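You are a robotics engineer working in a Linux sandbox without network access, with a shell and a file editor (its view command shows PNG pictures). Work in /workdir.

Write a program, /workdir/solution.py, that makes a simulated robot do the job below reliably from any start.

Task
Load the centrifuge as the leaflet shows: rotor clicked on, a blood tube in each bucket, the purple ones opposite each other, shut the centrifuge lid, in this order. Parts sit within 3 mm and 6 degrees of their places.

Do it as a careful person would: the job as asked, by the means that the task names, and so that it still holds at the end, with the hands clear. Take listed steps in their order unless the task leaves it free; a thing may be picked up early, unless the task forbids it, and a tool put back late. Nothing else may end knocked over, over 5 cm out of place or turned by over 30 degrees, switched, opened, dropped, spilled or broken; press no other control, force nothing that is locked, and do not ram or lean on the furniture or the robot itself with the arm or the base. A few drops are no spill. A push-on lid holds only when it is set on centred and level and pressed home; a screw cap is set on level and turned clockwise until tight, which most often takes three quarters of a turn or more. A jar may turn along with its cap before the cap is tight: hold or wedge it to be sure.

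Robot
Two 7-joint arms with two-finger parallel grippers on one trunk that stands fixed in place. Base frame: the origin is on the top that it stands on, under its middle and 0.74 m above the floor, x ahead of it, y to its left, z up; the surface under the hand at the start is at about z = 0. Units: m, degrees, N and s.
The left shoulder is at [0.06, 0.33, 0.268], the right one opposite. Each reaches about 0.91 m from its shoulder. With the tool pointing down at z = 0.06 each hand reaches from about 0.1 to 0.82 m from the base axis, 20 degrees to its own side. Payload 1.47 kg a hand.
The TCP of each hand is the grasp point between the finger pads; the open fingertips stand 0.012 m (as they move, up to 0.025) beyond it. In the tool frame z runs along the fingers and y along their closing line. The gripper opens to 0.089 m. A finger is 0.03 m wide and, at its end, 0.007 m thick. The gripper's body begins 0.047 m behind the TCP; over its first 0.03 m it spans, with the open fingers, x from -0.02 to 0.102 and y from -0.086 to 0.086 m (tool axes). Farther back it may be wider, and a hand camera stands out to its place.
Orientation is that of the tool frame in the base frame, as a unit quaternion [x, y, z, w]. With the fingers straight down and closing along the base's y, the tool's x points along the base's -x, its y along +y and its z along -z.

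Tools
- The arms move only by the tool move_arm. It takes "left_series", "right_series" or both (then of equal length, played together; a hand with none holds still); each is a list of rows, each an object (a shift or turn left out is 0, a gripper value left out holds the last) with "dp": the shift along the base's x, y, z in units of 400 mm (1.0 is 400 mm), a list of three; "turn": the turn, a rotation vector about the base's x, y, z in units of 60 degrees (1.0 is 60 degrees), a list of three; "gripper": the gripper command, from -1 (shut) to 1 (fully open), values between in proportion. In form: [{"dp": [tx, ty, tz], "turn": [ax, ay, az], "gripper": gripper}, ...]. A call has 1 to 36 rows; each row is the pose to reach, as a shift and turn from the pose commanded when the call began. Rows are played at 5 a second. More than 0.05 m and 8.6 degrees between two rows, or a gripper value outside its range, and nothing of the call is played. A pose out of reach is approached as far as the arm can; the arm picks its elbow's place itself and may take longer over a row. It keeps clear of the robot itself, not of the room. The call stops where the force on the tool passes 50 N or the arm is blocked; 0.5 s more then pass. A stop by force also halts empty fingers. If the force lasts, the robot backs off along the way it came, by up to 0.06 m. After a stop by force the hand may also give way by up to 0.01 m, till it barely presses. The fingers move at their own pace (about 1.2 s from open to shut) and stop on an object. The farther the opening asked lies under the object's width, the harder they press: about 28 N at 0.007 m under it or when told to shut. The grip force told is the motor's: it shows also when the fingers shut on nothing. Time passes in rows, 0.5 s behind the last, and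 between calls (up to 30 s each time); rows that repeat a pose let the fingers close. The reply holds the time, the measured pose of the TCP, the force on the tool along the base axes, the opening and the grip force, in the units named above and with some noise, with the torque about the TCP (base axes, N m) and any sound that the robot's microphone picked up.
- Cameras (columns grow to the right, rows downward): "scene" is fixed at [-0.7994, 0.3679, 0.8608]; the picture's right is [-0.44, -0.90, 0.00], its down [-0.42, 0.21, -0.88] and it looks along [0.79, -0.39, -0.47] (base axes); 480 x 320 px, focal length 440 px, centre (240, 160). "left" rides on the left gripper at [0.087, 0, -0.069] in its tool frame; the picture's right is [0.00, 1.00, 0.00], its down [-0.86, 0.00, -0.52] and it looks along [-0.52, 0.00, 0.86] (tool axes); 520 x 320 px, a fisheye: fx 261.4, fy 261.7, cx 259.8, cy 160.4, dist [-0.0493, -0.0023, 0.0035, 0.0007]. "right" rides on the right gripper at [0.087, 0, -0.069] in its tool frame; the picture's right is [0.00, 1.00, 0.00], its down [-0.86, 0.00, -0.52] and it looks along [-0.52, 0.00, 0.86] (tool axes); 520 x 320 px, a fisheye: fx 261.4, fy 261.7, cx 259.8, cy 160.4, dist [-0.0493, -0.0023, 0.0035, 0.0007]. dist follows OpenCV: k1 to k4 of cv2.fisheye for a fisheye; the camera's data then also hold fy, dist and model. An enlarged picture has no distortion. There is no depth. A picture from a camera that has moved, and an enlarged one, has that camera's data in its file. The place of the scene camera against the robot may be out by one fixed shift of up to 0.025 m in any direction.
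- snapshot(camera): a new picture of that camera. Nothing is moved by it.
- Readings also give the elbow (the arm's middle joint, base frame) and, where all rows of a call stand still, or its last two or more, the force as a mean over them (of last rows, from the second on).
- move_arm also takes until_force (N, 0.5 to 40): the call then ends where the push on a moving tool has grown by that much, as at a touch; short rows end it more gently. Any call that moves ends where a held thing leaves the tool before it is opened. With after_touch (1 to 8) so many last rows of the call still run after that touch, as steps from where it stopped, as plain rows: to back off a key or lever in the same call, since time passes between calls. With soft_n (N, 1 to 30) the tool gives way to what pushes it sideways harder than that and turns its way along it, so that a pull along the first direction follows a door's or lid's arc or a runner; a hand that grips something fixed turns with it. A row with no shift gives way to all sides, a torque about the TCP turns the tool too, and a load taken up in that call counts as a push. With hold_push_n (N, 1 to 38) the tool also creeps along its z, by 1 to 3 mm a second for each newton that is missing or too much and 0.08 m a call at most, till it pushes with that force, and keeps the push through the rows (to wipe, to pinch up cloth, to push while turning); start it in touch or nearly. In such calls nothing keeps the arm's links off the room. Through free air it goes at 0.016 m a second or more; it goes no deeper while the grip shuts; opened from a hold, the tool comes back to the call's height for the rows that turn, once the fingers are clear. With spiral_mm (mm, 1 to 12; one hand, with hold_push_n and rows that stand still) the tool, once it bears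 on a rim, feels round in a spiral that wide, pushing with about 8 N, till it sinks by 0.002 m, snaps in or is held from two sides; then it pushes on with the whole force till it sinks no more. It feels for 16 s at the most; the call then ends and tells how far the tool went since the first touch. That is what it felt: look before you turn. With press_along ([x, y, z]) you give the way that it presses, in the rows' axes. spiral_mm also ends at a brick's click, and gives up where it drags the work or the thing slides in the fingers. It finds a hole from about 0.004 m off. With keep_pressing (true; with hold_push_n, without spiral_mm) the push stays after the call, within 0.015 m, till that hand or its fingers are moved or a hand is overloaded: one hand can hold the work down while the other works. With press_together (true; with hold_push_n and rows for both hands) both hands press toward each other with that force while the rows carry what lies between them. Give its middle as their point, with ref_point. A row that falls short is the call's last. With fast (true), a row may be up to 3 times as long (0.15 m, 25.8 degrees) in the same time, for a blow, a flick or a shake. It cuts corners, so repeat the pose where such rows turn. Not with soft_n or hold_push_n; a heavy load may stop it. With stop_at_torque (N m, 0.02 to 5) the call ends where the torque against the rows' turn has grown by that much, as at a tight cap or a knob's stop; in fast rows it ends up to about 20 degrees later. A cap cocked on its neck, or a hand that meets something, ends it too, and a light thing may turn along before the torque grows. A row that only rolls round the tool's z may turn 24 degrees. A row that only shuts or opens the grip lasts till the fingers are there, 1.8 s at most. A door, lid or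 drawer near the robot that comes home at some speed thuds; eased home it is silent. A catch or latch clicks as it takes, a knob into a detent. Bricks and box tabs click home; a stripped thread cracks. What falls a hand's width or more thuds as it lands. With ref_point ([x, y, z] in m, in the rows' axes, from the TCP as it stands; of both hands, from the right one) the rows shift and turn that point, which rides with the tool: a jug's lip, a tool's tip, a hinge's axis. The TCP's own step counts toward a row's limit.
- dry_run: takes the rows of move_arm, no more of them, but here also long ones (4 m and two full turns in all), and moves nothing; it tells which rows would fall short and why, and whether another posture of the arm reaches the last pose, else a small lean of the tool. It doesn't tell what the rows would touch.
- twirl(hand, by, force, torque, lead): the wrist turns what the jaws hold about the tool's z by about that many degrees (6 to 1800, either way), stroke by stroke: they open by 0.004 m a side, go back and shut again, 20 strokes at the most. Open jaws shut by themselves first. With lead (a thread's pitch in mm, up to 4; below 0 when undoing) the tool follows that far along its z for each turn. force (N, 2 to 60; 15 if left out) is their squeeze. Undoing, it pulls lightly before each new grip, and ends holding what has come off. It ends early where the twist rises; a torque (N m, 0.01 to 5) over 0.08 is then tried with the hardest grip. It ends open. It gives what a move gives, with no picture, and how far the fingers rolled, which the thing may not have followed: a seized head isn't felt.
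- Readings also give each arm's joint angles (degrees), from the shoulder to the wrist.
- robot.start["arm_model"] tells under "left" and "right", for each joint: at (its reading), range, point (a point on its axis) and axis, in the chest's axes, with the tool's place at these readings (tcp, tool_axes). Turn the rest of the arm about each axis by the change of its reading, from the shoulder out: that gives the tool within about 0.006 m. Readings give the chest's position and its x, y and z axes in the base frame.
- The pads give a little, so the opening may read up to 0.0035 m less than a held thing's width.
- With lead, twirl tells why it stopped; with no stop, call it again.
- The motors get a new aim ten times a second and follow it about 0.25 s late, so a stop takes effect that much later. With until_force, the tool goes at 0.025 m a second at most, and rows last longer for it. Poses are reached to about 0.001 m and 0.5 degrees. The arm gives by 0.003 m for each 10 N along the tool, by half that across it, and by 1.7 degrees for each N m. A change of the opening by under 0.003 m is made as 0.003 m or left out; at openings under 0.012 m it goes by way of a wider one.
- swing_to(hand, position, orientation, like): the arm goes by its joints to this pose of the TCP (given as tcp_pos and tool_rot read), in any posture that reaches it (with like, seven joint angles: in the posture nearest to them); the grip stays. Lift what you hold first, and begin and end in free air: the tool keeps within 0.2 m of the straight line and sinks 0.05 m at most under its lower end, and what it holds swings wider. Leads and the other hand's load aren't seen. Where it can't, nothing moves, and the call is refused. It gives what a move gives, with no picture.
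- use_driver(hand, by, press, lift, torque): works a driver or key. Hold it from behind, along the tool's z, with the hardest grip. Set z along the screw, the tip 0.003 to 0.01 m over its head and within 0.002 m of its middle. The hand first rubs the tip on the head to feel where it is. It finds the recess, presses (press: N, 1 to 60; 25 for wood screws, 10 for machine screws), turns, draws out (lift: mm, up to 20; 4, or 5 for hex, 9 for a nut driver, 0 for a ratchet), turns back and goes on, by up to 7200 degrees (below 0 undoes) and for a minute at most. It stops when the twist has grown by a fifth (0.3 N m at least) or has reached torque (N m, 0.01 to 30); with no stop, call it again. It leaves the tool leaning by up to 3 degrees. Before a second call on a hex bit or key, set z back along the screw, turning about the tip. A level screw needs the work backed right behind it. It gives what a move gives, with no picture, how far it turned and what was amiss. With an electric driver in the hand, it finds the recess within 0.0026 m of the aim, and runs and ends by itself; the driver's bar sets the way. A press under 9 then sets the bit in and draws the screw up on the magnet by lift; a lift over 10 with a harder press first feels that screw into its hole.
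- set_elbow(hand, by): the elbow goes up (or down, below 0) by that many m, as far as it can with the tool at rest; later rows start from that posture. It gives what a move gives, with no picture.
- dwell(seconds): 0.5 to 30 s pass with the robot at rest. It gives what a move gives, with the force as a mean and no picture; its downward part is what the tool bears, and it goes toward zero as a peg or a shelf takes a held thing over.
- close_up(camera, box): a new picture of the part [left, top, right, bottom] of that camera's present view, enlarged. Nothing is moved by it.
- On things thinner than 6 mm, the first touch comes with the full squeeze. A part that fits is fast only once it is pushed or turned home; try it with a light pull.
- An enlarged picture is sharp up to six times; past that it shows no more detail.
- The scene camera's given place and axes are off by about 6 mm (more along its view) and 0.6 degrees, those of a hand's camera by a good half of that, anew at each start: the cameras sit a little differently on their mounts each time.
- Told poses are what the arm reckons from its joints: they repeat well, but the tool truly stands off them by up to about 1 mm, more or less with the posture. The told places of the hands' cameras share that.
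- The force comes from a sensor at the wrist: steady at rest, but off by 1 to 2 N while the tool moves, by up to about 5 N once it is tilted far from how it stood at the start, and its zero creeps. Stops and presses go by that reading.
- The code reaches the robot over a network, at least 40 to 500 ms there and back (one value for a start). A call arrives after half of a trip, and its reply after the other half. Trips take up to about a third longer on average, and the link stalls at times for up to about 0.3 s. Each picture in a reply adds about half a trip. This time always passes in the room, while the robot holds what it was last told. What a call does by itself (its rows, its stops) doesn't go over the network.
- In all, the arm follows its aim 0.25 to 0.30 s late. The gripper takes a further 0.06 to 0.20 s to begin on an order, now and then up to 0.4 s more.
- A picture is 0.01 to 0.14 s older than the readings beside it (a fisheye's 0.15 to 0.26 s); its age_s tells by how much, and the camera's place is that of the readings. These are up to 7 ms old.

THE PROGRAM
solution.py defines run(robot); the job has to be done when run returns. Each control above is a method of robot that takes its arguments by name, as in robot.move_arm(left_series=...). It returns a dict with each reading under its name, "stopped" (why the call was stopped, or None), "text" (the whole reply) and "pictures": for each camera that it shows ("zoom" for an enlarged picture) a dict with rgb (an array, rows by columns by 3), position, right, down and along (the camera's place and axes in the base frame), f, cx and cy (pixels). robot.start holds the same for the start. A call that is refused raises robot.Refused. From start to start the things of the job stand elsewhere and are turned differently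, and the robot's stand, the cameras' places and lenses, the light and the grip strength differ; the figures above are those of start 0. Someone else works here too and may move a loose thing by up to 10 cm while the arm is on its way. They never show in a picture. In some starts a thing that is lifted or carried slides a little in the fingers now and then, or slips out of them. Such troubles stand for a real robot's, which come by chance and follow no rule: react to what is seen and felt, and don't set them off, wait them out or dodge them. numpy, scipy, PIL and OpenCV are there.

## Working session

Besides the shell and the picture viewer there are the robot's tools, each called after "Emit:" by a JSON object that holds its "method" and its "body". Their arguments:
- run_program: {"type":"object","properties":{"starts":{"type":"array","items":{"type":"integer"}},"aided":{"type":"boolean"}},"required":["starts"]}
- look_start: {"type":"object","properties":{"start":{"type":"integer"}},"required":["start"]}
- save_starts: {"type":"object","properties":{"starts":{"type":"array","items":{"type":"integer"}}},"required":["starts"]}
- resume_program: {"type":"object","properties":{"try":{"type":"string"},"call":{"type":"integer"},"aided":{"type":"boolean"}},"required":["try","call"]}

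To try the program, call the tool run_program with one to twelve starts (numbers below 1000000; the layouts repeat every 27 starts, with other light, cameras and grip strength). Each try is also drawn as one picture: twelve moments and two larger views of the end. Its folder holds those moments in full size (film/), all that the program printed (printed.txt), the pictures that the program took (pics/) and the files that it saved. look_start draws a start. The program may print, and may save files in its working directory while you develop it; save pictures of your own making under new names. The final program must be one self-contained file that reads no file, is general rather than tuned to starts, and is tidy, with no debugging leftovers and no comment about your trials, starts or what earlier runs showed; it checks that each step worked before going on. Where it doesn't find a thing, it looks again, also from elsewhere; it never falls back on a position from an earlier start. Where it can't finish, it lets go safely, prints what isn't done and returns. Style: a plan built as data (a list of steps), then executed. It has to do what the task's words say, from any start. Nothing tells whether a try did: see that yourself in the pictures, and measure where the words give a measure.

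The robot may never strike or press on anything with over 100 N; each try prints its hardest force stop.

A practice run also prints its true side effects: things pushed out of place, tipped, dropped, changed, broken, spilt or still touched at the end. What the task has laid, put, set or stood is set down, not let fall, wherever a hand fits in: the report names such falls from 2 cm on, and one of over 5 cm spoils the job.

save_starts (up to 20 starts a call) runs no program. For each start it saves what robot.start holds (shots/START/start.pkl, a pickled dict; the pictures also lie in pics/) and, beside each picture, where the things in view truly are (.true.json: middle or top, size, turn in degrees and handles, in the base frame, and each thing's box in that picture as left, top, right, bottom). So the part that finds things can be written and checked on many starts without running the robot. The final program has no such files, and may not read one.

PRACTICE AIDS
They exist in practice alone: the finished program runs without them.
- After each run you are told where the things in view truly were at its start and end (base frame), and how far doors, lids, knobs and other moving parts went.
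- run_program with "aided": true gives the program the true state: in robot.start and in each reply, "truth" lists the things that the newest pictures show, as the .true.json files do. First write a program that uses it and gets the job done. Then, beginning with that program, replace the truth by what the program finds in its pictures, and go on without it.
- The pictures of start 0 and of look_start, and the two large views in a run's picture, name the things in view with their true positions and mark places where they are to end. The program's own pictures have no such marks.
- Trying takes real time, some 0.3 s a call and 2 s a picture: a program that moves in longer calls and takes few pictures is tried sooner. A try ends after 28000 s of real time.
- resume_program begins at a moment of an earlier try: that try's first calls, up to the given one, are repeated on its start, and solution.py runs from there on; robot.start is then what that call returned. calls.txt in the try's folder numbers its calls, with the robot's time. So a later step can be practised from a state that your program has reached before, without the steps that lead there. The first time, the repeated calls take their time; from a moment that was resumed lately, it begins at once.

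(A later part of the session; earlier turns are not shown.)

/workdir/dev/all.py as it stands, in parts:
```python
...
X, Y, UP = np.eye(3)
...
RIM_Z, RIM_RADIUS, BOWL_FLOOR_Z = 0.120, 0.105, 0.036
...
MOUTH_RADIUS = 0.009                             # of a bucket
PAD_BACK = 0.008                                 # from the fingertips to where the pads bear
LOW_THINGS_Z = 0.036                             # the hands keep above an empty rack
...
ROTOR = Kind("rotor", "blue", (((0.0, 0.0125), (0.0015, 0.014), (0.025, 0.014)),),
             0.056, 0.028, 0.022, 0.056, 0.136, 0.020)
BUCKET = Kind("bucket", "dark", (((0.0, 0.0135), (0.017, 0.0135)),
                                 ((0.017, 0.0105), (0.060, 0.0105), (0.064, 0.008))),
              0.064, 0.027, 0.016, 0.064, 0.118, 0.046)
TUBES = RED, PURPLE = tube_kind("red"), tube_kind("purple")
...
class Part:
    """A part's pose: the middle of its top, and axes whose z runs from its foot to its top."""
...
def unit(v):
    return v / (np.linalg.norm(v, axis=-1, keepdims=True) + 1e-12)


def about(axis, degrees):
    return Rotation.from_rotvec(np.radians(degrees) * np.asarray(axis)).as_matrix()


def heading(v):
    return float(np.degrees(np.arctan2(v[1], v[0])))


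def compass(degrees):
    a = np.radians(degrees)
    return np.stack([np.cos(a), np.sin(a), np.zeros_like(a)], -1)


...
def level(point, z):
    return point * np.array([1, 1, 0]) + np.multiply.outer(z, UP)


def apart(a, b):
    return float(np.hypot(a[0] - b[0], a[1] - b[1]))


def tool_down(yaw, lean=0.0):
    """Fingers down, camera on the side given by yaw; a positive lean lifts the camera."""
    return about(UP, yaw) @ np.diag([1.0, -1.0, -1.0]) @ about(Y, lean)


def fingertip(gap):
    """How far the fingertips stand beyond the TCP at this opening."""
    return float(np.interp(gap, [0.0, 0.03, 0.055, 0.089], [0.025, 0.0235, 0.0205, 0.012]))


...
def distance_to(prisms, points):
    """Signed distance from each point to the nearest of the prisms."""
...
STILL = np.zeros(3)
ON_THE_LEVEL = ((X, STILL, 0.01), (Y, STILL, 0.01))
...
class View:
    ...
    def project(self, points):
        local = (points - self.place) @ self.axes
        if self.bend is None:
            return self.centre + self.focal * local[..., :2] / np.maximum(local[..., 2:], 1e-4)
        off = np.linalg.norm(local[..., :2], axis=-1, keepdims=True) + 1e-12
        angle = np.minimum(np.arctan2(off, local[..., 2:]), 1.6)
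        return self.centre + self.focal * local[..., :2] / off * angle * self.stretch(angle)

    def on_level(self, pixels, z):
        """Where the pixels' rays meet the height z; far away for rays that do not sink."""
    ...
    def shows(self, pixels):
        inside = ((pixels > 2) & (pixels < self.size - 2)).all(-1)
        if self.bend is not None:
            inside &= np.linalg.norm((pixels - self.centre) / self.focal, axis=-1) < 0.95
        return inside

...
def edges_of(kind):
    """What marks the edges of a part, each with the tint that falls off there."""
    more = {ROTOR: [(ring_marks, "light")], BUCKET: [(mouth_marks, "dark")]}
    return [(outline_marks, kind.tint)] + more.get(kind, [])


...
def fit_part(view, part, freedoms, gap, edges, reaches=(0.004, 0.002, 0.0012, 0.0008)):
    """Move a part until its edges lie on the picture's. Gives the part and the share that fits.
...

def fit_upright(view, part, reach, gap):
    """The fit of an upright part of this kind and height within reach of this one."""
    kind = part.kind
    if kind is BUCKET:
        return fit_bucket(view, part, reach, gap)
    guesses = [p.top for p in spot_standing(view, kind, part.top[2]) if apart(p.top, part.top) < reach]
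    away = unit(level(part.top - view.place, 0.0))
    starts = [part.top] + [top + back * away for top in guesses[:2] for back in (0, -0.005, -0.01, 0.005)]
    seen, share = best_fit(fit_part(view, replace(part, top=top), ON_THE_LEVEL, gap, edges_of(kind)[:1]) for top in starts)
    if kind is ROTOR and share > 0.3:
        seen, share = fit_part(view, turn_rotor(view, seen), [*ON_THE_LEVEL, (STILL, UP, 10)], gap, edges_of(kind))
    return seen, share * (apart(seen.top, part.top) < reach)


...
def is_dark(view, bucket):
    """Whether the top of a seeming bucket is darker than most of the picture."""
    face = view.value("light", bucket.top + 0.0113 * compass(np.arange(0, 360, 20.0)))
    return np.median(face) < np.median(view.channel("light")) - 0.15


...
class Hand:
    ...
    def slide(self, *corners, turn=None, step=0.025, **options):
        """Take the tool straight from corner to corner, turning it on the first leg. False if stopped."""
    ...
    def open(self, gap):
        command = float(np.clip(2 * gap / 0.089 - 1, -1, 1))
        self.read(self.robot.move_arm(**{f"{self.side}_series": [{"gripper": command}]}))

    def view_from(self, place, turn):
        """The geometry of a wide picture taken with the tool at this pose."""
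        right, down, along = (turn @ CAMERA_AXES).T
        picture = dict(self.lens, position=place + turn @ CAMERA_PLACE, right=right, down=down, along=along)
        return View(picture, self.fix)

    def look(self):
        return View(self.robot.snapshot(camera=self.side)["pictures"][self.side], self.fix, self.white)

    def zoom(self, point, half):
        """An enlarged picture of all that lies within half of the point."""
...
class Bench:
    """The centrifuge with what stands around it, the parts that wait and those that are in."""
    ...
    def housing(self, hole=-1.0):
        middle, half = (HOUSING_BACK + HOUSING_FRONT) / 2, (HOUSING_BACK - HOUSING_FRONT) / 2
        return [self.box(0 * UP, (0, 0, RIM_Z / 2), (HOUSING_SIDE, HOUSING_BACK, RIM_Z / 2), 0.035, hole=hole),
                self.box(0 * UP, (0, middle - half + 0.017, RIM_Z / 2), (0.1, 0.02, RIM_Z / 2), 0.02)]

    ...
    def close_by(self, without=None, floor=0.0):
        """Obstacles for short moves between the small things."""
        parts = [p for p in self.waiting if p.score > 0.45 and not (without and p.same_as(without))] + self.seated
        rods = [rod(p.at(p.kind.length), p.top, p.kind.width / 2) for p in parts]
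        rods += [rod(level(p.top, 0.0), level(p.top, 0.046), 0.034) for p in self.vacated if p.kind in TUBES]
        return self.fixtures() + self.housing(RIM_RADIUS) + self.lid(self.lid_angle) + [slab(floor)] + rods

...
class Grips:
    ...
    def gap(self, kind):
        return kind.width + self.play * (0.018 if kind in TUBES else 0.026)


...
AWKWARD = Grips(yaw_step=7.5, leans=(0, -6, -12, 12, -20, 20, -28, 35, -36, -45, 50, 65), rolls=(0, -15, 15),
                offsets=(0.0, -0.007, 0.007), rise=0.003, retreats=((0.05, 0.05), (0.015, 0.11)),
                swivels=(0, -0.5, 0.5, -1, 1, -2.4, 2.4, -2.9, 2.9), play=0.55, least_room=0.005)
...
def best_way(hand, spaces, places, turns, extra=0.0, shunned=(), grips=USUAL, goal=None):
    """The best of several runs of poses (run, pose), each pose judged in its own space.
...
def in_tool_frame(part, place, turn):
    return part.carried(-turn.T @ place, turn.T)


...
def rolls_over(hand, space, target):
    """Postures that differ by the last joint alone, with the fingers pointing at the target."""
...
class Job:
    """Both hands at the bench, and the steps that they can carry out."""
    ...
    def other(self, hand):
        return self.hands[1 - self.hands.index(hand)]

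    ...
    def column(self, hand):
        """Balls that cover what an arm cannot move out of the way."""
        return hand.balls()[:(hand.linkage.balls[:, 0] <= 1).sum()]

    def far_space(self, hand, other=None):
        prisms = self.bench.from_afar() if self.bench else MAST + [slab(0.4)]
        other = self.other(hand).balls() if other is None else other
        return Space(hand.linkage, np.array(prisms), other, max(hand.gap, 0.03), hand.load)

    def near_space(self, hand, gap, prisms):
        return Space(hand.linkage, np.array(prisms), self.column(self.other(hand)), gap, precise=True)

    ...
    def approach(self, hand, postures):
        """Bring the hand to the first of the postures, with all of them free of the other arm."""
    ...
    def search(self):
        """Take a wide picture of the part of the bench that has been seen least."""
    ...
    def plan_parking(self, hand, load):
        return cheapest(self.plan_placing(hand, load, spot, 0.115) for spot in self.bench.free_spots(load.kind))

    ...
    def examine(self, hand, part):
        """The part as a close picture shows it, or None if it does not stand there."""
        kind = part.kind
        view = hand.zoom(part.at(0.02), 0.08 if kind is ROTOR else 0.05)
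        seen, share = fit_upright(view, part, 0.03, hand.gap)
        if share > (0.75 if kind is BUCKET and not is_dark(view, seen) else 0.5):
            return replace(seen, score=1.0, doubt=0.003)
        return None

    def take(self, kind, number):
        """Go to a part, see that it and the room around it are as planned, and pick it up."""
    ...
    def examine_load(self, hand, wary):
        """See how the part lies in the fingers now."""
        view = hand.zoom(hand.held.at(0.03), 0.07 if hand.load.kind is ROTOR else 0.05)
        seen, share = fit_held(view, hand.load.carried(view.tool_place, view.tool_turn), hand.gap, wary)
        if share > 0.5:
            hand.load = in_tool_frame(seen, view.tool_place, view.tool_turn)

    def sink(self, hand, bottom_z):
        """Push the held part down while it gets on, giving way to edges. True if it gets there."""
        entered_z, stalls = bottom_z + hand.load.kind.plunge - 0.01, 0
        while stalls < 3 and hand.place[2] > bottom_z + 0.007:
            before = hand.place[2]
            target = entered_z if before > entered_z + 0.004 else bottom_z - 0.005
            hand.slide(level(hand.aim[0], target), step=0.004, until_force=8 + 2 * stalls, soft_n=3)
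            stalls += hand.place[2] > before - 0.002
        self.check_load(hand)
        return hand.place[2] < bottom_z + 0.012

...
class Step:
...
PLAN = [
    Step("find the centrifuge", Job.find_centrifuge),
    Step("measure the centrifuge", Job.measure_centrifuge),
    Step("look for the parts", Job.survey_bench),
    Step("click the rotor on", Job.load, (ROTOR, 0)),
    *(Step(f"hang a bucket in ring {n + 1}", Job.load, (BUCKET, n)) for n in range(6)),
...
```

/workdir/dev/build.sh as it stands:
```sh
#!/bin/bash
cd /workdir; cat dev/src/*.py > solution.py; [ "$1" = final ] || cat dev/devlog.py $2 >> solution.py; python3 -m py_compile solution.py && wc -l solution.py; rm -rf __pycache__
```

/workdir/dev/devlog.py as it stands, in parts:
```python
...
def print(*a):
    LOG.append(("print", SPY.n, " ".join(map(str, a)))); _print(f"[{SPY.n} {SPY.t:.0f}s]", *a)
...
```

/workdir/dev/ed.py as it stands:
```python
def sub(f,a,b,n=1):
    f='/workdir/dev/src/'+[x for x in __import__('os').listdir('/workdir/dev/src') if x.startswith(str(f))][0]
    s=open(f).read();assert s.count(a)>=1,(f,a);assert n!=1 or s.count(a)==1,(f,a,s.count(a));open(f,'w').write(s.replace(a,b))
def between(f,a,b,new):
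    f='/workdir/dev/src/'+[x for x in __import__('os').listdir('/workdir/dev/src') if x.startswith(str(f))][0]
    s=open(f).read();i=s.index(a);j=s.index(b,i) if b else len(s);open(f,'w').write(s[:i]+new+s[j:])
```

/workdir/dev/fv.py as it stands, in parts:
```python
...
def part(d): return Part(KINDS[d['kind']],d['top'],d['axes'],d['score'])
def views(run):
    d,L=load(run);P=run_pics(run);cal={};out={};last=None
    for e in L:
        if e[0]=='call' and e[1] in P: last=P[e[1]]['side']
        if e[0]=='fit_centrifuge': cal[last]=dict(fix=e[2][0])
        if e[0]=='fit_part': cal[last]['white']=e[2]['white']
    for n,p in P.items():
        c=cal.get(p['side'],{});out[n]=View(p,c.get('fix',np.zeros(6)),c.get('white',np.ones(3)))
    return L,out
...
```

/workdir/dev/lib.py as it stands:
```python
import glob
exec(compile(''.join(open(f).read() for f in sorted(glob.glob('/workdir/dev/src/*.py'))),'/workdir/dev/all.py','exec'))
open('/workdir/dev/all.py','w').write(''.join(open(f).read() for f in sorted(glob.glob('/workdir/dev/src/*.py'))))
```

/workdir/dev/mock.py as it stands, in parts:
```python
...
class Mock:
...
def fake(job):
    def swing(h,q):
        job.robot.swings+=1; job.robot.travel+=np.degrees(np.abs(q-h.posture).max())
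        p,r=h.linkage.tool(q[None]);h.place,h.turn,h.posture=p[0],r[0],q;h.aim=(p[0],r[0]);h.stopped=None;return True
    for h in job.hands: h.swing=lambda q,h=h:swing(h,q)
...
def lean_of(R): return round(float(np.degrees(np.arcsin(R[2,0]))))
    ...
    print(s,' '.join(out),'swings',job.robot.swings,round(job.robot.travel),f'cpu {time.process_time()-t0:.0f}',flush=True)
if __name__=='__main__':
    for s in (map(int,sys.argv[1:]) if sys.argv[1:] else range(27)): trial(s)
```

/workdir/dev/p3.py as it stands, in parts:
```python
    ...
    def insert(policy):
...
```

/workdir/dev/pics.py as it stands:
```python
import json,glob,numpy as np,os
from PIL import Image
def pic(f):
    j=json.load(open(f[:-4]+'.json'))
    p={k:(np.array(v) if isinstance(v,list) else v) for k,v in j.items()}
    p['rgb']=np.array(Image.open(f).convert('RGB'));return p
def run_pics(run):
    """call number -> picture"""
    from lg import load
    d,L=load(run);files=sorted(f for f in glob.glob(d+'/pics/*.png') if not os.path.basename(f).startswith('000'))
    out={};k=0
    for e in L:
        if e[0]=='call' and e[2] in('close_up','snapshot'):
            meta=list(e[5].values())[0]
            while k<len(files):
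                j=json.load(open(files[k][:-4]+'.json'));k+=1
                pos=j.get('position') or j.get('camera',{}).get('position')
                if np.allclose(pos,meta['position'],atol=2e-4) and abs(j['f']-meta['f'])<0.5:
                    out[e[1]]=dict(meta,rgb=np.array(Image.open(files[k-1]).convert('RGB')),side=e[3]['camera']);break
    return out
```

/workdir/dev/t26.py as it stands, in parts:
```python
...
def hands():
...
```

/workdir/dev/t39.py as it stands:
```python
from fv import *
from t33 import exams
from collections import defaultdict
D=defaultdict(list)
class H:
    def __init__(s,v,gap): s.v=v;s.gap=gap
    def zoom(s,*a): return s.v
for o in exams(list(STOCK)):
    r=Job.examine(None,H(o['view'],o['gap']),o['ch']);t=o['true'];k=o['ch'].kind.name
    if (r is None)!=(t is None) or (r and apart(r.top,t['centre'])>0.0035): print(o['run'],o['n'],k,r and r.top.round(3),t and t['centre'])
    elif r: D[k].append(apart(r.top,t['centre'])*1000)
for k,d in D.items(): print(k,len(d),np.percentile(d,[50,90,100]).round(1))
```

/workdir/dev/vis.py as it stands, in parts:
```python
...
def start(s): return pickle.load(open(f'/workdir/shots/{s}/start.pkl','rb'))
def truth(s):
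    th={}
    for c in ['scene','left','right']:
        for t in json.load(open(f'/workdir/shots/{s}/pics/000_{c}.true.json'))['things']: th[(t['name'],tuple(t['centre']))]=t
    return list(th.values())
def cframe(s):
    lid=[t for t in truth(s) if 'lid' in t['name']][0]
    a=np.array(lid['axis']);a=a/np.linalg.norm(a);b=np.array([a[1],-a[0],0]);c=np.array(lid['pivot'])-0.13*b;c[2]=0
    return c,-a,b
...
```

```bash
cd /workdir/dev; cat > t44.py <<'EOF'
from fv import *
import vis
for run,s in (('24:41111',17),('24:400400',17),('24:512345',20),('24:640001',20)):
    L,V=views(run)
    print(run,[(np.round(t['centre'],3).tolist()) for t in vis.truth(s) if t['name']=='bucket' and t['centre'][2]>0.034])
    for i,e in enumerate(L):
        if e[0]=='enter' and e[2]=='examine':
            f=next(x for x in L[i:] if x[0]=='fit_part');n=f[1];f=f[2]
            if f['guess']['kind']!='bucket' or f['share']<0.5: continue
            v=V[n];seen=part(f['seen']);ray=unit(seen.top-v.place)
            a,sa=fit_part(v,seen,[*ON_THE_LEVEL,(ray,STILL,0.03)],f['gap'],[(collar_marks,'dark'),(mouth_marks,'dark')],(0.0012,0.0008))
            b,sb=fit_part(v,seen,[*ON_THE_LEVEL,(ray,STILL,0.03)],f['gap'],edges_of(BUCKET),(0.0012,0.0008))
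            sh=[fit_part(v,replace(seen,top=v.on_level(v.project(seen.top),z)),ON_THE_LEVEL,f['gap'],edges_of(BUCKET),(0.0012,0.0008))[1] for z in(0.064,0.070)]
            print(' ',n,seen.top.round(3),a.top[2].round(4),round(sa,2),b.top[2].round(4),round(sb,2),np.round(sh,2))
EOF
python3 t44.py
```

```text
24:41111 [[0.201, -0.089, 0.038]]
  60 [ 0.177 -0.299  0.064] 0.0629 0.92 0.0634 0.83 [0.83 0.58]
  84 [0.089 0.085 0.064] 0.0621 0.9 0.0631 0.83 [0.81 0.54]
  106 [ 0.042 -0.147  0.064] 0.0618 0.99 0.0621 0.89 [0.89 0.48]
  127 [ 0.203 -0.093  0.064] 0.0669 0.9 0.0686 0.72 [0.57 0.7 ]
  163 [0.022 0.078 0.064] 0.0622 0.96 0.0616 0.78 [0.76 0.43]
  185 [0.36  0.081 0.064] 0.0617 0.92 0.0631 0.8 [0.83 0.49]
24:400400 [[0.201, -0.089, 0.038]]
  68 [ 0.177 -0.299  0.064] 0.0621 0.95 0.0626 0.85 [0.83 0.52]
  92 [0.089 0.085 0.064] 0.0616 0.9 0.0629 0.77 [0.79 0.52]
  112 [ 0.043 -0.147  0.064] 0.0618 0.97 0.0624 0.89 [0.87 0.49]
  134 [0.021 0.078 0.064] 0.0617 0.99 0.0615 0.83 [0.75 0.4 ]
  158 [0.358 0.081 0.064] 0.0619 0.92 0.0629 0.78 [0.78 0.53]
  178 [ 0.2   -0.085  0.064] 0.0675 0.9 0.0687 0.71 [0.55 0.71]
24:512345 [[0.165, -0.054, 0.038]]
  64 [ 0.027 -0.165  0.064] 0.0621 0.97 0.063 0.88 [0.88 0.53]
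  89 [0.337 0.228 0.064] 0.062 0.9 0.0632 0.8 [0.8  0.58]
  110 [ 0.097 -0.159  0.064] 0.0622 0.95 0.063 0.85 [0.85 0.54]
  134 [ 0.012 -0.078  0.064] 0.0612 0.89 0.0608 0.81 [0.69 0.49]
  155 [0.411 0.069 0.064] 0.0622 0.93 0.0632 0.88 [0.87 0.45]
  189 [ 0.163 -0.057  0.064] 0.0682 0.96 0.0688 0.8 [0.6  0.79]
24:640001 [[0.165, -0.054, 0.038]]
  62 [ 0.026 -0.167  0.064] 0.0619 0.95 0.0626 0.9 [0.85 0.56]
  86 [0.335 0.229 0.064] 0.0615 0.93 0.063 0.88 [0.86 0.54]
  106 [ 0.095 -0.158  0.064] 0.0623 0.95 0.0629 0.85 [0.84 0.52]
  127 [ 0.01  -0.078  0.064] 0.0619 0.93 0.0627 0.84 [0.83 0.54]
  147 [ 0.162 -0.056  0.064] 0.068 0.97 0.0686 0.81 [0.59 0.82]
  152 [ 0.167 -0.056  0.064] 0.0674 0.91 0.0685 0.71 [0.57 0.68]
  157 [ 0.162 -0.056  0.064] 0.0683 0.96 0.0688 0.82 [0.62 0.8 ]
  194 [0.409 0.069 0.064] 0.0617 0.97 0.0623 0.84 [0.83 0.44]
```

```bash
cd /workdir/dev; cp -r src src_024; python3 - <<'EOF'
from ed import *
sub(1,'''PAD_BACK = 0.008 ''','''RACKED_Z = 0.070                                 # of a bucket's top when it stands in its rack
PAD_BACK = 0.008 ''')
sub(3,'''def fit_upright(view''','''def settle_height(view, bucket, gap):
    """The bucket on the bench or in its rack, whichever fits the picture better."""
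    tries = [replace(bucket, top=view.on_level(view.project(bucket.top), z)) for z in (BUCKET.rest_z, RACKED_Z)]
    return max(tries, key=lambda b: fit_part(view, b, ON_THE_LEVEL, gap, edges_of(BUCKET), (0.0012, 0.0008))[1])


def fit_upright(view''')
sub(7,'''        if share > (0.75 if kind is BUCKET and not is_dark(view, seen) else 0.5):
            return replace(seen, score=1.0, doubt=0.003)
        return None
''','''        if share <= (0.75 if kind is BUCKET and not is_dark(view, seen) else 0.5):
            return None
        return replace(settle_height(view, seen, hand.gap) if kind is BUCKET else seen, score=1.0, doubt=0.003)
''')
sub(7,"        if share > 0.5:\n            hand.load =","        if share > (0.8 if seen.kind in TUBES else 0.5):\n            hand.load =")
sub(7,"else bottom_z - 0.005","else bottom_z - 0.012")
EOF
python3 t39.py; cat vis.py | head -40; python3 - <<'EOF'
import sys; sys.path.insert(0,'/workdir/dev')
import vis,numpy as np
for s in (0,26):
    for t in vis.truth(s): print(s,{k:(np.round(v,3).tolist() if isinstance(v,(np.ndarray,list,float)) else v) for k,v in t.items() if k not in('box',)})
EOF
```

```text
020:111 105 bucket [ 0.313 -0.404  0.064] None
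020:115 177 bucket [ 0.209 -0.134  0.064] None
020:115 351 bucket [ 0.211 -0.134  0.064] None
020:115 631 bucket [ 0.21  -0.135  0.064] None
020:118 187 bucket None [0.068, -0.042, 0.032]
020:118 198 bucket None [0.068, -0.042, 0.032]
020:118 254 bucket None [0.068, -0.042, 0.032]
020:118 270 bucket None [0.068, -0.042, 0.032]
020:131 491 red tube [ 0.246 -0.006  0.089] [0.245, -0.032, 0.034]
rotor 19 [1.2 2.3 2.5]
bucket 116 [1.1 1.9 3. ]
red tube 56 [1.  1.6 2.3]
purple tube 24 [0.9 1.5 1.7]
import numpy as np, cv2, pickle, json
from PIL import Image
def proj(p,P):
    d=np.asarray(P,float)-p['position']
    x,y,z=d@p['right'],d@p['down'],d@p['along']
    if p.get('model')=='fisheye':
        r=np.hypot(x,y)+1e-12; th=np.arctan2(r,z); k=p['dist']; td=th*(1+k[0]*th**2+k[1]*th**4+k[2]*th**6+k[3]*th**8)
        return np.stack([p['cx']+p['f']*td*x/r,p['cy']+p['fy']*td*y/r],-1)
    z=np.maximum(z,1e-6)
    return np.stack([p['cx']+p['f']*x/z,p['cy']+p['f']*y/z],-1)
def ray(p,uv):
    uv=np.asarray(uv,float)
    x=(uv[...,0]-p['cx'])/p['f']; y=(uv[...,1]-p['cy'])/p.get('fy',p['f'])
    if p.get('model')=='fisheye':
        td=np.hypot(x,y)+1e-12; th=td.copy(); k=p['dist']
        for _ in range(8): th=td/(1+k[0]*th**2+k[1]*th**4+k[2]*th**6+k[3]*th**8)
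        x,y,z=x/td*np.sin(th),y/td*np.sin(th),np.cos(th)
    else: z=np.ones_like(x)
    d=x[...,None]*p['right']+y[...,None]*p['down']+z[...,None]*p['along']
    return d/np.linalg.norm(d,axis=-1,keepdims=True)
def onz(p,uv,z):
    d=ray(p,uv); return p['position']+d*((z-p['position'][2])/d[...,2])[...,None]
def tri(obs):
    A=np.zeros((3,3));b=np.zeros(3)
    for p,uv in obs:
        d=ray(p,uv);M=np.eye(3)-np.outer(d,d);A+=M;b+=M@p['position']
    P=np.linalg.solve(A,b); return P,[np.round(proj(p,P)-uv,1).tolist() for p,uv in obs]
def plane(p,o,ex,ey,xr,yr,res,grid=None):
    xs=np.arange(xr[0],xr[1],res); ys=np.arange(yr[1],yr[0],-res)
    X,Y=np.meshgrid(xs,ys); P=np.asarray(o)+X[...,None]*np.asarray(ex)+Y[...,None]*np.asarray(ey)
    uv=proj(p,P).astype(np.float32)-0.5
    im=cv2.remap(p['rgb'],uv[...,0],uv[...,1],cv2.INTER_CUBIC)
    if grid:
        o=im.copy()
        for g in np.arange(np.ceil(xr[0]/grid),xr[1]/grid)*grid:
            u=int(round((g-xr[0])/res)); cv2.line(o,(u,0),(u,im.shape[0]),(0,255,0),1); cv2.putText(im,f'{g*1000:.0f}',(u+2,12),0,0.4,(255,255,0))
        for g in np.arange(np.ceil(yr[0]/grid),yr[1]/grid)*grid:
            v=int(round((yr[1]-g)/res)); cv2.line(o,(0,v),(im.shape[1],v),(0,255,0),1); cv2.putText(im,f'{g*1000:.0f}',(2,v-2),0,0.4,(255,255,0))
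        im=cv2.addWeighted(im,0.75,o,0.25,0)
    return im
0 {'name': 'bucket', 'centre': [0.063, 0.078, 0.032], 'size': [0.027, 0.026, 0.064], 'yaw': 139.0, 'tilt': 0, 'foot_top_z': [0.0, 0.064]}
0 {'name': 'bucket', 'centre': [0.136, 0.089, 0.032], 'size': [0.027, 0.026, 0.064], 'yaw': -120.0, 'tilt': 0, 'foot_top_z': [0.0, 0.064]}
0 {'name': 'bucket', 'centre': [0.209, -0.292, 0.032], 'size': [0.027, 0.026, 0.064], 'yaw': -17.0, 'tilt': 0, 'foot_top_z': [0.0, 0.064]}
0 {'name': 'bucket', 'centre': [0.002, -0.148, 0.032], 'size': [0.027, 0.026, 0.064], 'yaw': -55.0, 'tilt': 0, 'foot_top_z': [0.0, 0.064]}
0 {'name': 'bucket', 'centre': [0.353, 0.135, 0.032], 'size': [0.027, 0.026, 0.064], 'yaw': -111.0, 'tilt': 0, 'foot_top_z': [0.0, 0.064]}
0 {'name': 'bucket', 'centre': [0.359, 0.05, 0.032], 'size': [0.027, 0.026, 0.064], 'yaw': -50.0, 'tilt': 0, 'foot_top_z': [0.0, 0.064]}
0 {'name': 'blood tube', 'centre': [0.265, 0.015, 0.048], 'size': [0.016, 0.016, 0.083], 'yaw': -101.0, 'tilt': 0, 'foot_top_z': [0.006, 0.089]}
0 {'name': 'blood tube', 'centre': [0.196, 0.011, 0.048], 'size': [0.016, 0.016, 0.083], 'yaw': -76.0, 'tilt': 0, 'foot_top_z': [0.006, 0.089]}
0 {'name': 'blood tube', 'centre': [0.272, -0.054, 0.048], 'size': [0.016, 0.016, 0.083], 'yaw': -51.0, 'tilt': 0, 'foot_top_z': [0.006, 0.089]}
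0 {'name': 'blood tube', 'centre': [0.303, -0.018, 0.048], 'size': [0.016, 0.016, 0.083], 'yaw': -26.0, 'tilt': 0, 'foot_top_z': [0.006, 0.089]}
0 {'name': 'blood tube', 'centre': [0.234, -0.022, 0.048], 'size': [0.016, 0.016, 0.083], 'yaw': -1.0, 'tilt': 0, 'foot_top_z': [0.006, 0.089]}
0 {'name': 'blood tube', 'centre': [0.228, 0.047, 0.048], 'size': [0.016, 0.016, 0.083], 'yaw': 24.0, 'tilt': 0, 'foot_top_z': [0.006, 0.089]}
0 {'name': 'rotor', 'centre': [0.48, -0.423, 0.028], 'size': [0.127, 0.114, 0.056], 'yaw': -73.0, 'tilt': 0, 'foot_top_z': [0.0, 0.056]}
0 {'name': 'centrifuge lid', 'centre': [0.493, -0.073, 0.246], 'handles': [[0.5, -0.066, 0.367]], 'moves': 'turns', 'axis': [-0.71, 0.71, 0.0], 'pivot': [0.469, -0.097, 0.128], 'now': 100.0, 'shut_open': [0.0, 100.0]}
26 {'name': 'bucket', 'centre': [0.384, -0.006, 0.032], 'size': [0.027, 0.026, 0.064], 'yaw': 16.0, 'tilt': 0, 'foot_top_z': [0.0, 0.064]}
26 {'name': 'bucket', 'centre': [0.392, 0.124, 0.032], 'size': [0.027, 0.026, 0.064], 'yaw': -152.0, 'tilt': 0, 'foot_top_z': [0.0, 0.064]}
26 {'name': 'bucket', 'centre': [0.304, -0.059, 0.032], 'size': [0.027, 0.026, 0.064], 'yaw': -87.0, 'tilt': 0, 'foot_top_z': [0.0, 0.064]}
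26 {'name': 'bucket', 'centre': [0.511, 0.235, 0.032], 'size': [0.027, 0.026, 0.064], 'yaw': -39.0, 'tilt': 0, 'foot_top_z': [0.0, 0.064]}
26 {'name': 'bucket', 'centre': [-0.077, 0.299, 0.012], 'size': [0.027, 0.026, 0.064], 'yaw': 116.0, 'tilt': 87, 'foot_top_z': [-0.007, 0.031]}
26 {'name': 'bucket', 'centre': [0.248, -0.04, 0.032], 'size': [0.027, 0.026, 0.064], 'yaw': 126.0, 'tilt': 0, 'foot_top_z': [0.0, 0.064]}
26 {'name': 'blood tube', 'centre': [0.124, 0.185, 0.048], 'size': [0.016, 0.016, 0.083], 'yaw': -18.0, 'tilt': 0, 'foot_top_z': [0.006, 0.089]}
26 {'name': 'blood tube', 'centre': [0.118, 0.116, 0.048], 'size': [0.016, 0.016, 0.083], 'yaw': 7.0, 'tilt': 0, 'foot_top_z': [0.006, 0.089]}
26 {'name': 'blood tube', 'centre': [0.193, 0.182, 0.048], 'size': [0.016, 0.016, 0.083], 'yaw': 32.0, 'tilt': 0, 'foot_top_z': [0.006, 0.089]}
26 {'name': 'blood tube', 'centre': [0.161, 0.218, 0.048], 'size': [0.016, 0.016, 0.083], 'yaw': 57.0, 'tilt': 0, 'foot_top_z': [0.006, 0.089]}
26 {'name': 'blood tube', 'centre': [0.156, 0.149, 0.048], 'size': [0.016, 0.016, 0.083], 'yaw': 82.0, 'tilt': 0, 'foot_top_z': [0.006, 0.089]}
26 {'name': 'blood tube', 'centre': [0.086, 0.151, 0.048], 'size': [0.016, 0.016, 0.083], 'yaw': 107.0, 'tilt': 0, 'foot_top_z': [0.006, 0.089]}
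26 {'name': 'rotor', 'centre': [0.614, 0.346, 0.028], 'size': [0.127, 0.114, 0.056], 'yaw': 121.0, 'tilt': 0, 'foot_top_z': [0.0, 0.056]}
26 {'name': 'centrifuge lid', 'centre': [0.214, 0.422, 0.246], 'handles': [[0.207, 0.429, 0.367]], 'moves': 'turns', 'axis': [-0.71, -0.71, 0.0], 'pivot': [0.238, 0.398, 0.128], 'now': 100.0, 'shut_open': [0.0, 100.0]}
```

```bash
cd /workdir/dev; cat > t45.py <<'EOF'
"""feasibility of leaned picks for lying parts"""
from mock import *
def lying(kind,top,toward):
    slope=3.0 if kind is BUCKET else 1.2
    return Part(kind,level(top,kind.width/2),about(UP,toward)@about(Y,slope-90),1.0)
LY=replace(AWKWARD,rolls=(0,-12,12),play=0.7)
def way_to_lift(hand,space,part,slant,grips,extra,shunned):
    kind=part.kind;toward=heading(-part.axes[:,2])
    tries=np.array([(side,roll,back) for side in (1,-1) for roll in grips.rolls for back in (0.05,0.0) if side*slant>=-30])
    turns=np.array([about(part.axes[:,2],roll)@tool_down(toward+90-90*side,side*slant) for side,roll,_ in tries])
    corner=0.015*np.abs(turns[:,2,0])+(grips.gap(kind)/2+0.007)*np.abs(turns[:,2,1])
    tips=level(part.at(0.009+0.012*np.clip(slant/35,-1,1)),max(0.002,kind.width/2-0.009)+corner)
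    at=tips-fingertip(kind.width)*turns[:,:,2]
    near=at-tries[:,2:]*turns[:,:,2]+(0.05-tries[:,2:])*UP
    over=level(near,np.maximum(near[:,2],0.135))
    places=np.stack([over,near,at,near,level(near,np.full(len(near),0.2))],1)
    laden=replace(space,gap=kind.width,load=in_tool_frame(part,at[0],turns[0]))
    return best_way(hand,[space]*5,places,np.repeat(turns[:,None],5,1),extra+np.abs(tries[:,1])/6,shunned,grips,part)
def setup(s,kind):
    d=vis.start(s);c,r,b=vis.cframe(s);c=c+0.012*b;T=vis.truth(s)
    job=Job(Mock(d));fake(job);B=job.bench=Bench(c,heading(r));B.rotor_degrees=B.degrees
    for hand in job.hands:
        if rolls_over(hand,job.far_space(hand,job.column(job.other(hand))),c+RIM_Z*UP) is not None: hand.spindle=c
    P=[Part(k,level(t['centre'],k.rest_z),np.eye(3),1.0) for t in T for k in [{'rotor':ROTOR,'bucket':BUCKET,'blood tube':RED}.get(t['name'])] if k and t['tilt']<10]
    if kind is BUCKET: B.vacated=[p for p in P if p.kind is not RED];B.waiting=[p for p in P if p.kind is RED]
    else: tubes=[p for p in P if p.kind is RED];B.waiting=tubes[:2];B.vacated=[p for p in P if p not in B.waiting]
    return job,P
def test(job,part,slants):
    out=[]
    for slant in slants:
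        for hand in job.hands:
            space=job.near_space(hand,LY.gap(part.kind),job.bench.close_by(part,-0.005))
            w=way_to_lift(hand,space,part,slant,LY,0,())
            if w:
                load=in_tool_frame(part,w.places[2],w.turns[2]);v=job.plan_parking(hand,load)
                out.append((slant,hand.side[0],round(w.cost,1),lean_of(w.turns[0]),round(v.cost,1)))
    return out
if __name__=='__main__':
    job,P=setup(26,BUCKET)
    for toward in (116,296,26,206):
        part=lying(BUCKET,np.array([-0.077,0.299,0])-0.032*compass(np.float64(toward)),toward)
        print(toward,test(job,part,(-30,-15,0,15,25,35,45,55,65)))
    rng=np.random.default_rng(0)
    for s in range(0,27,2):
        for kind in (BUCKET,RED):
            job,P=setup(s,kind);B=job.bench;n=0
            while n<2:
                src=rng.choice([p for p in P if p.kind is kind]);m=src.top+rng.uniform()*(B.spindle-src.top)+rng.normal(0,0.05,3)
                toward=rng.uniform(0,360);part=lying(kind,m-kind.length/2*compass(np.float64(toward)),toward)
                if distance_to(B.close_by(None,-1)+B.housing(),np.linspace(part.top,part.at(kind.length),5)).min()<kind.width/2: continue
                n+=1;t0=time.time();r=test(job,part,(25,35,45,55));ok=[x for x in r if np.isfinite(x[-1])]
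                print(s,kind.name,m[:2].round(2),'OK' if ok else 'no',min(ok,key=lambda x:x[2]+x[4]) if ok else (r,test(job,part,(-30,-15,0,15))),f'{time.time()-t0:.0f}s',flush=True)
EOF
timeout 560 python3 t45.py | cut -c1-330
```

```text
116 [(-15, 'r', 6.3, -15, inf), (0, 'r', 6.5, 0, inf), (15, 'r', 5.9, 15, inf), (25, 'r', 6.3, 24, inf), (35, 'l', 6.7, 34, 1.3), (35, 'r', 7.5, 34, 1.2), (45, 'l', 6.9, 44, 0.5)]
296 [(-30, 'r', 7.0, 29, inf), (-15, 'r', 6.5, 15, inf), (0, 'r', 6.0, 0, inf), (15, 'l', 10.2, 15, inf)]
26 [(0, 'r', 2.3, 0, inf), (15, 'l', 6.1, -15, 1.0), (15, 'r', 2.4, -15, 0.9), (25, 'l', 3.8, -25, 0.9), (25, 'r', 2.5, -25, 0.9), (35, 'l', 4.7, 34, 1.3), (35, 'r', 4.2, 35, 1.3), (45, 'l', 5.9, 44, 0.5), (45, 'r', 4.8, 45, 0.4), (55, 'l', 6.8, 53, 0.5), (55, 'r', 4.5, 55, 0.4), (65, 'l', 7.0, 62, 0.5), (65, 'r', 5.2, 65, 0.5)]
206 [(-30, 'l', 5.9, -29, inf), (-30, 'r', 3.7, -30, inf), (-15, 'r', 3.9, -15, inf)]
0 bucket [0.3 0.1] no ([], [(-30, 'l', 3.3, 29, inf), (-30, 'r', 1.9, -30, inf), (-15, 'l', 2.7, 15, inf), (-15, 'r', 2.0, -15, inf), (0, 'l', 2.3, 0, inf), (0, 'r', 2.0, 0, inf)]) 0s
0 bucket [0.41 0.02] no ([], []) 0s
0 red tube [0.35 0.06] no ([], [(0, 'l', 4.3, 0, inf), (0, 'r', 4.2, 0, inf)]) 0s
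0 red tube [ 0.18 -0.14] no ([], [(-30, 'l', 2.9, -30, inf), (-30, 'r', 3.2, -30, inf), (-15, 'l', 6.2, -15, inf), (-15, 'r', 5.2, -15, inf)]) 0s
2 bucket [ 0.08 -0.2 ] OK (25, 'l', 1.7, -25, 1.3) 1s
2 bucket [ 0.21 -0.15] OK (55, 'r', 7.7, 53, 0.6) 1s
2 red tube [0.43 0.01] OK (25, 'l', 2.3, -25, 2.3) 0s
2 red tube [ 0.19 -0.08] OK (25, 'r', 3.1, -25, 1.7) 1s
4 bucket [ 0.07 -0.12] OK (35, 'l', 7.2, 34, 1.6) 0s
4 bucket [ 0.14 -0.14] no ([(25, 'l', 7.4, 24, inf)], [(-30, 'l', 1.7, 30, inf), (-30, 'r', 3.8, 29, inf), (-15, 'l', 1.5, 15, inf), (-15, 'r', 2.5, 15, inf), (0, 'l', 1.6, 0, inf), (15, 'l', 3.8, 15, inf)]) 1s
4 red tube [ 0.27 -0.12] no ([], []) 0s
4 red tube [ 0.29 -0.12] no ([], [(15, 'l', 6.6, -15, 1.3), (15, 'r', 6.6, -15, 2.4)]) 0s
6 bucket [ 0.37 -0.06] no ([], []) 0s
6 bucket [ 0.12 -0.14] OK (35, 'r', 9.9, 34, 1.4) 0s
6 red tube [0.18 0.02] OK (25, 'l', 4.2, -24, 1.1) 0s
6 red tube [ 0.2  -0.16] no ([], [(-30, 'l', 3.2, -30, inf), (-30, 'r', 4.9, 30, inf), (-15, 'l', 3.0, -15, inf), (-15, 'r', 4.8, -15, inf)]) 0s
8 bucket [0.02 0.13] OK (25, 'l', 4.1, -24, 1.9) 1s
8 bucket [0.47 0.05] OK (25, 'l', 1.6, -25, 1.6) 1s
8 red tube [ 0.27 -0.07] no ([], []) 0s
8 red tube [0.3  0.11] OK (45, 'l', 2.2, 45, 0.5) 1s
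10 bucket [0.23 0.11] no ([], []) 0s
10 bucket [ 0.26 -0.1 ] OK (35, 'r', 3.6, 35, 1.4) 1s
10 red tube [0.3  0.06] no ([], []) 0s
10 red tube [ 0.24 -0.09] no ([], [(-30, 'l', 2.4, -30, inf), (-30, 'r', 1.7, -30, inf), (-15, 'l', 2.0, -15, inf), (-15, 'r', 2.0, -15, inf)]) 0s
12 bucket [0.4  0.01] OK (35, 'r', 5.5, 35, 1.3) 1s
12 bucket [0.01 0.24] no ([], []) 0s
12 red tube [0.18 0.11] no ([], []) 0s
12 red tube [0.24 0.14] no ([], []) 0s
14 bucket [ 0.07 -0.18] no ([(25, 'l', 3.5, 25, inf), (25, 'r', 4.5, 25, inf)], [(-30, 'l', 5.6, 29, inf), (-15, 'l', 3.4, 15, inf), (0, 'l', 1.4, 0, inf), (15, 'l', 2.3, 15, inf), (15, 'r', 2.8, 15, inf)]) 1s
14 bucket [ 0.12 -0.26] no ([], []) 0s
14 red tube [0.37 0.11] OK (25, 'l', 1.9, 25, 1.6) 0s
14 red tube [ 0.42 -0.03] no ([], []) 0s
16 bucket [0.4  0.01] no ([], []) 0s
16 bucket [ 0.16 -0.08] OK (25, 'l', 1.5, -25, 1.7) 1s
16 red tube [0.11 0.02] no ([], [(0, 'l', 3.1, 0, 3.0), (0, 'r', 3.5, 0, 4.3)]) 0s
16 red tube [ 0.16 -0.1 ] OK (25, 'l', 5.0, 25, 1.5) 0s
18 bucket [ 0.14 -0.21] no ([(25, 'l', 6.8, 24, inf), (25, 'r', 6.4, 24, inf)], [(-30, 'l', 8.0, 29, inf), (-15, 'l', 4.2, 15, inf), (0, 'l', 4.4, 0, inf), (15, 'l', 4.5, 15, inf), (15, 'r', 4.8, 15, inf)]) 0s
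18 bucket [ 0.18 -0.29] no ([], []) 0s
18 red tube [ 0.36 -0.  ] no ([], []) 0s
18 red tube [ 0.22 -0.11] no ([], []) 0s
20 bucket [ 0.09 -0.19] no ([], [(-30, 'l', 3.6, -30, inf), (-30, 'r', 3.3, -30, inf), (-15, 'l', 2.9, -15, inf), (0, 'l', 7.6, 0, inf)]) 0s
20 bucket [0.33 0.04] OK (45, 'l', 1.2, 45, 0.7) 1s
20 red tube [ 0.16 -0.06] OK (25, 'l', 1.5, -25, 1.3) 0s
20 red tube [ 0.24 -0.09] no ([], []) 0s
22 bucket [ 0.22 -0.02] OK (25, 'l', 1.2, -25, 1.0) 1s
22 bucket [ 0.47 -0.19] no ([], []) 0s
22 red tube [ 0.18 -0.06] no ([], [(-30, 'l', 2.1, -30, inf), (-30, 'r', 4.3, 29, inf), (-15, 'l', 2.7, -15, inf), (-15, 'r', 2.6, 15, inf), (0, 'l', 4.9, 0, inf), (0, 'r', 1.9, 0, 4.3), (15, 'r', 4.5, -15, 3.3)]) 1s
22 red tube [ 0.19 -0.06] no ([], [(-30, 'l', 2.0, -30, inf), (-30, 'r', 2.8, 30, inf), (-15, 'l', 3.2, -15, inf), (-15, 'r', 2.7, 15, inf), (0, 'l', 7.1, 0, inf), (0, 'r', 3.8, 0, 4.2)]) 0s
24 bucket [0.38 0.04] no ([], [(-30, 'l', 4.5, -30, inf), (-30, 'r', 3.6, -29, inf), (-15, 'l', 5.5, 15, inf), (-15, 'r', 6.4, -15, inf)]) 0s
24 bucket [ 0.14 -0.14] no ([(25, 'l', 4.7, 24, inf), (25, 'r', 4.7, 24, inf)], [(-30, 'l', 0.6, -30, inf), (-30, 'r', 3.1, -29, inf), (-15, 'l', 0.6, -15, inf), (-15, 'r', 3.2, -15, inf), (0, 'l', 0.9, 0, inf), (0, 'r', 3.4, 0, inf), (15, 'l', 3.3, 15, inf), (15, 'r', 3.4, 15, inf)]) 1s
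24 red tube [ 0.17 -0.02] OK (25, 'l', 1.4, -25, 1.2) 0s
24 red tube [ 0.44 -0.01] no ([], []) 0s
26 bucket [0.39 0.06] no ([], [(-30, 'l', 0.6, -30, inf), (-30, 'r', 1.1, 30, inf), (-15, 'l', 0.6, -15, inf), (-15, 'r', 1.0, -15, inf), (0, 'l', 1.9, 0, inf), (0, 'r', 2.1, 0, inf)]) 0s
26 bucket [0.46 0.18] no ([], [(-30, 'l', 3.2, -30, inf), (-30, 'r', 3.5, 30, inf)]) 0s
26 red tube [0.09 0.24] no ([], []) 0s
26 red tube [0.12 0.26] no ([], []) 0s
```

```bash
cd /workdir/dev; cat > e6.py <<'EOF'

def collect(job):
    rng = np.random.default_rng(int(abs(job.hands[0].place[0]) * 1e4)); B = job.bench; B.rotor_degrees = B.degrees
    for kind in (BUCKET, RED, PURPLE, BUCKET):
        try:
            hand = job.take(kind, 0)
            if hand.place[2] < 0.22: hand.slide(level(hand.place, 0.22))
            for _ in range(50):
                spot = hand.place + rng.uniform(0.0, 0.7) * level(B.spindle - hand.place, 0.0) + level(rng.normal(0, 0.05, 3), 0.0)
                if distance_to(B.close_by() + B.housing(), level(spot, 0.03)[None])[0] > 0.05: break
            hand.slide(spot, turn=about(compass(np.float64(rng.uniform(0, 360))), 12) @ hand.turn)
            hand.open(0.05); hand.load = None; job.robot.dwell(seconds=2)
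            hand.look(); print(kind.name, "dropped at", spot.round(3))
        except Trouble as t: print(t)
    job.unseen[:] = np.where(np.linalg.norm(job.cells - B.spindle, axis=1) < 0.4, 1.0, 0.1)
    seen = {}
    for _ in range(6):
        try: job.search()
        except Trouble as t: print(t); continue
        hand = job.last_hand; wide = hand.view_from(hand.place, hand.turn)
        for t in list(SPY.truth):
            if t.get("tilt", 0) > 30:
                seen[tuple(np.round(t["centre"], 2))] = t
                if wide.shows(wide.project(np.array(t["centre"]))): hand.zoom(np.array(t["centre"]), 0.09)
    for t in seen.values():
        c = np.array(t["centre"]); print(t["name"], c, t["tilt"], t["yaw"])
        for hand in sorted(job.hands, key=lambda h: apart(h.linkage.shoulder, c))[:1]:
            turns = np.array([tool_down(y, l) for y in range(0, 360, 30) for l in (0, 30, -20)]); places = level(c - 0.06 * turns[:, :, 2], np.full(len(turns), 0.15))
            way = best_way(hand, [job.near_space(hand, 0.04, B.close_by())], places[:, None], turns[:, None], rng.uniform(0, 3, len(turns)))
            try:
                if way: job.approach(hand, way.postures); hand.look(); hand.zoom(c, 0.07)
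            except Trouble as e: print(e)
PLAN[3:] = [Step("collect", collect)]
EOF
./build.sh dev dev/e6.py
```

```text
1952 solution.py
```

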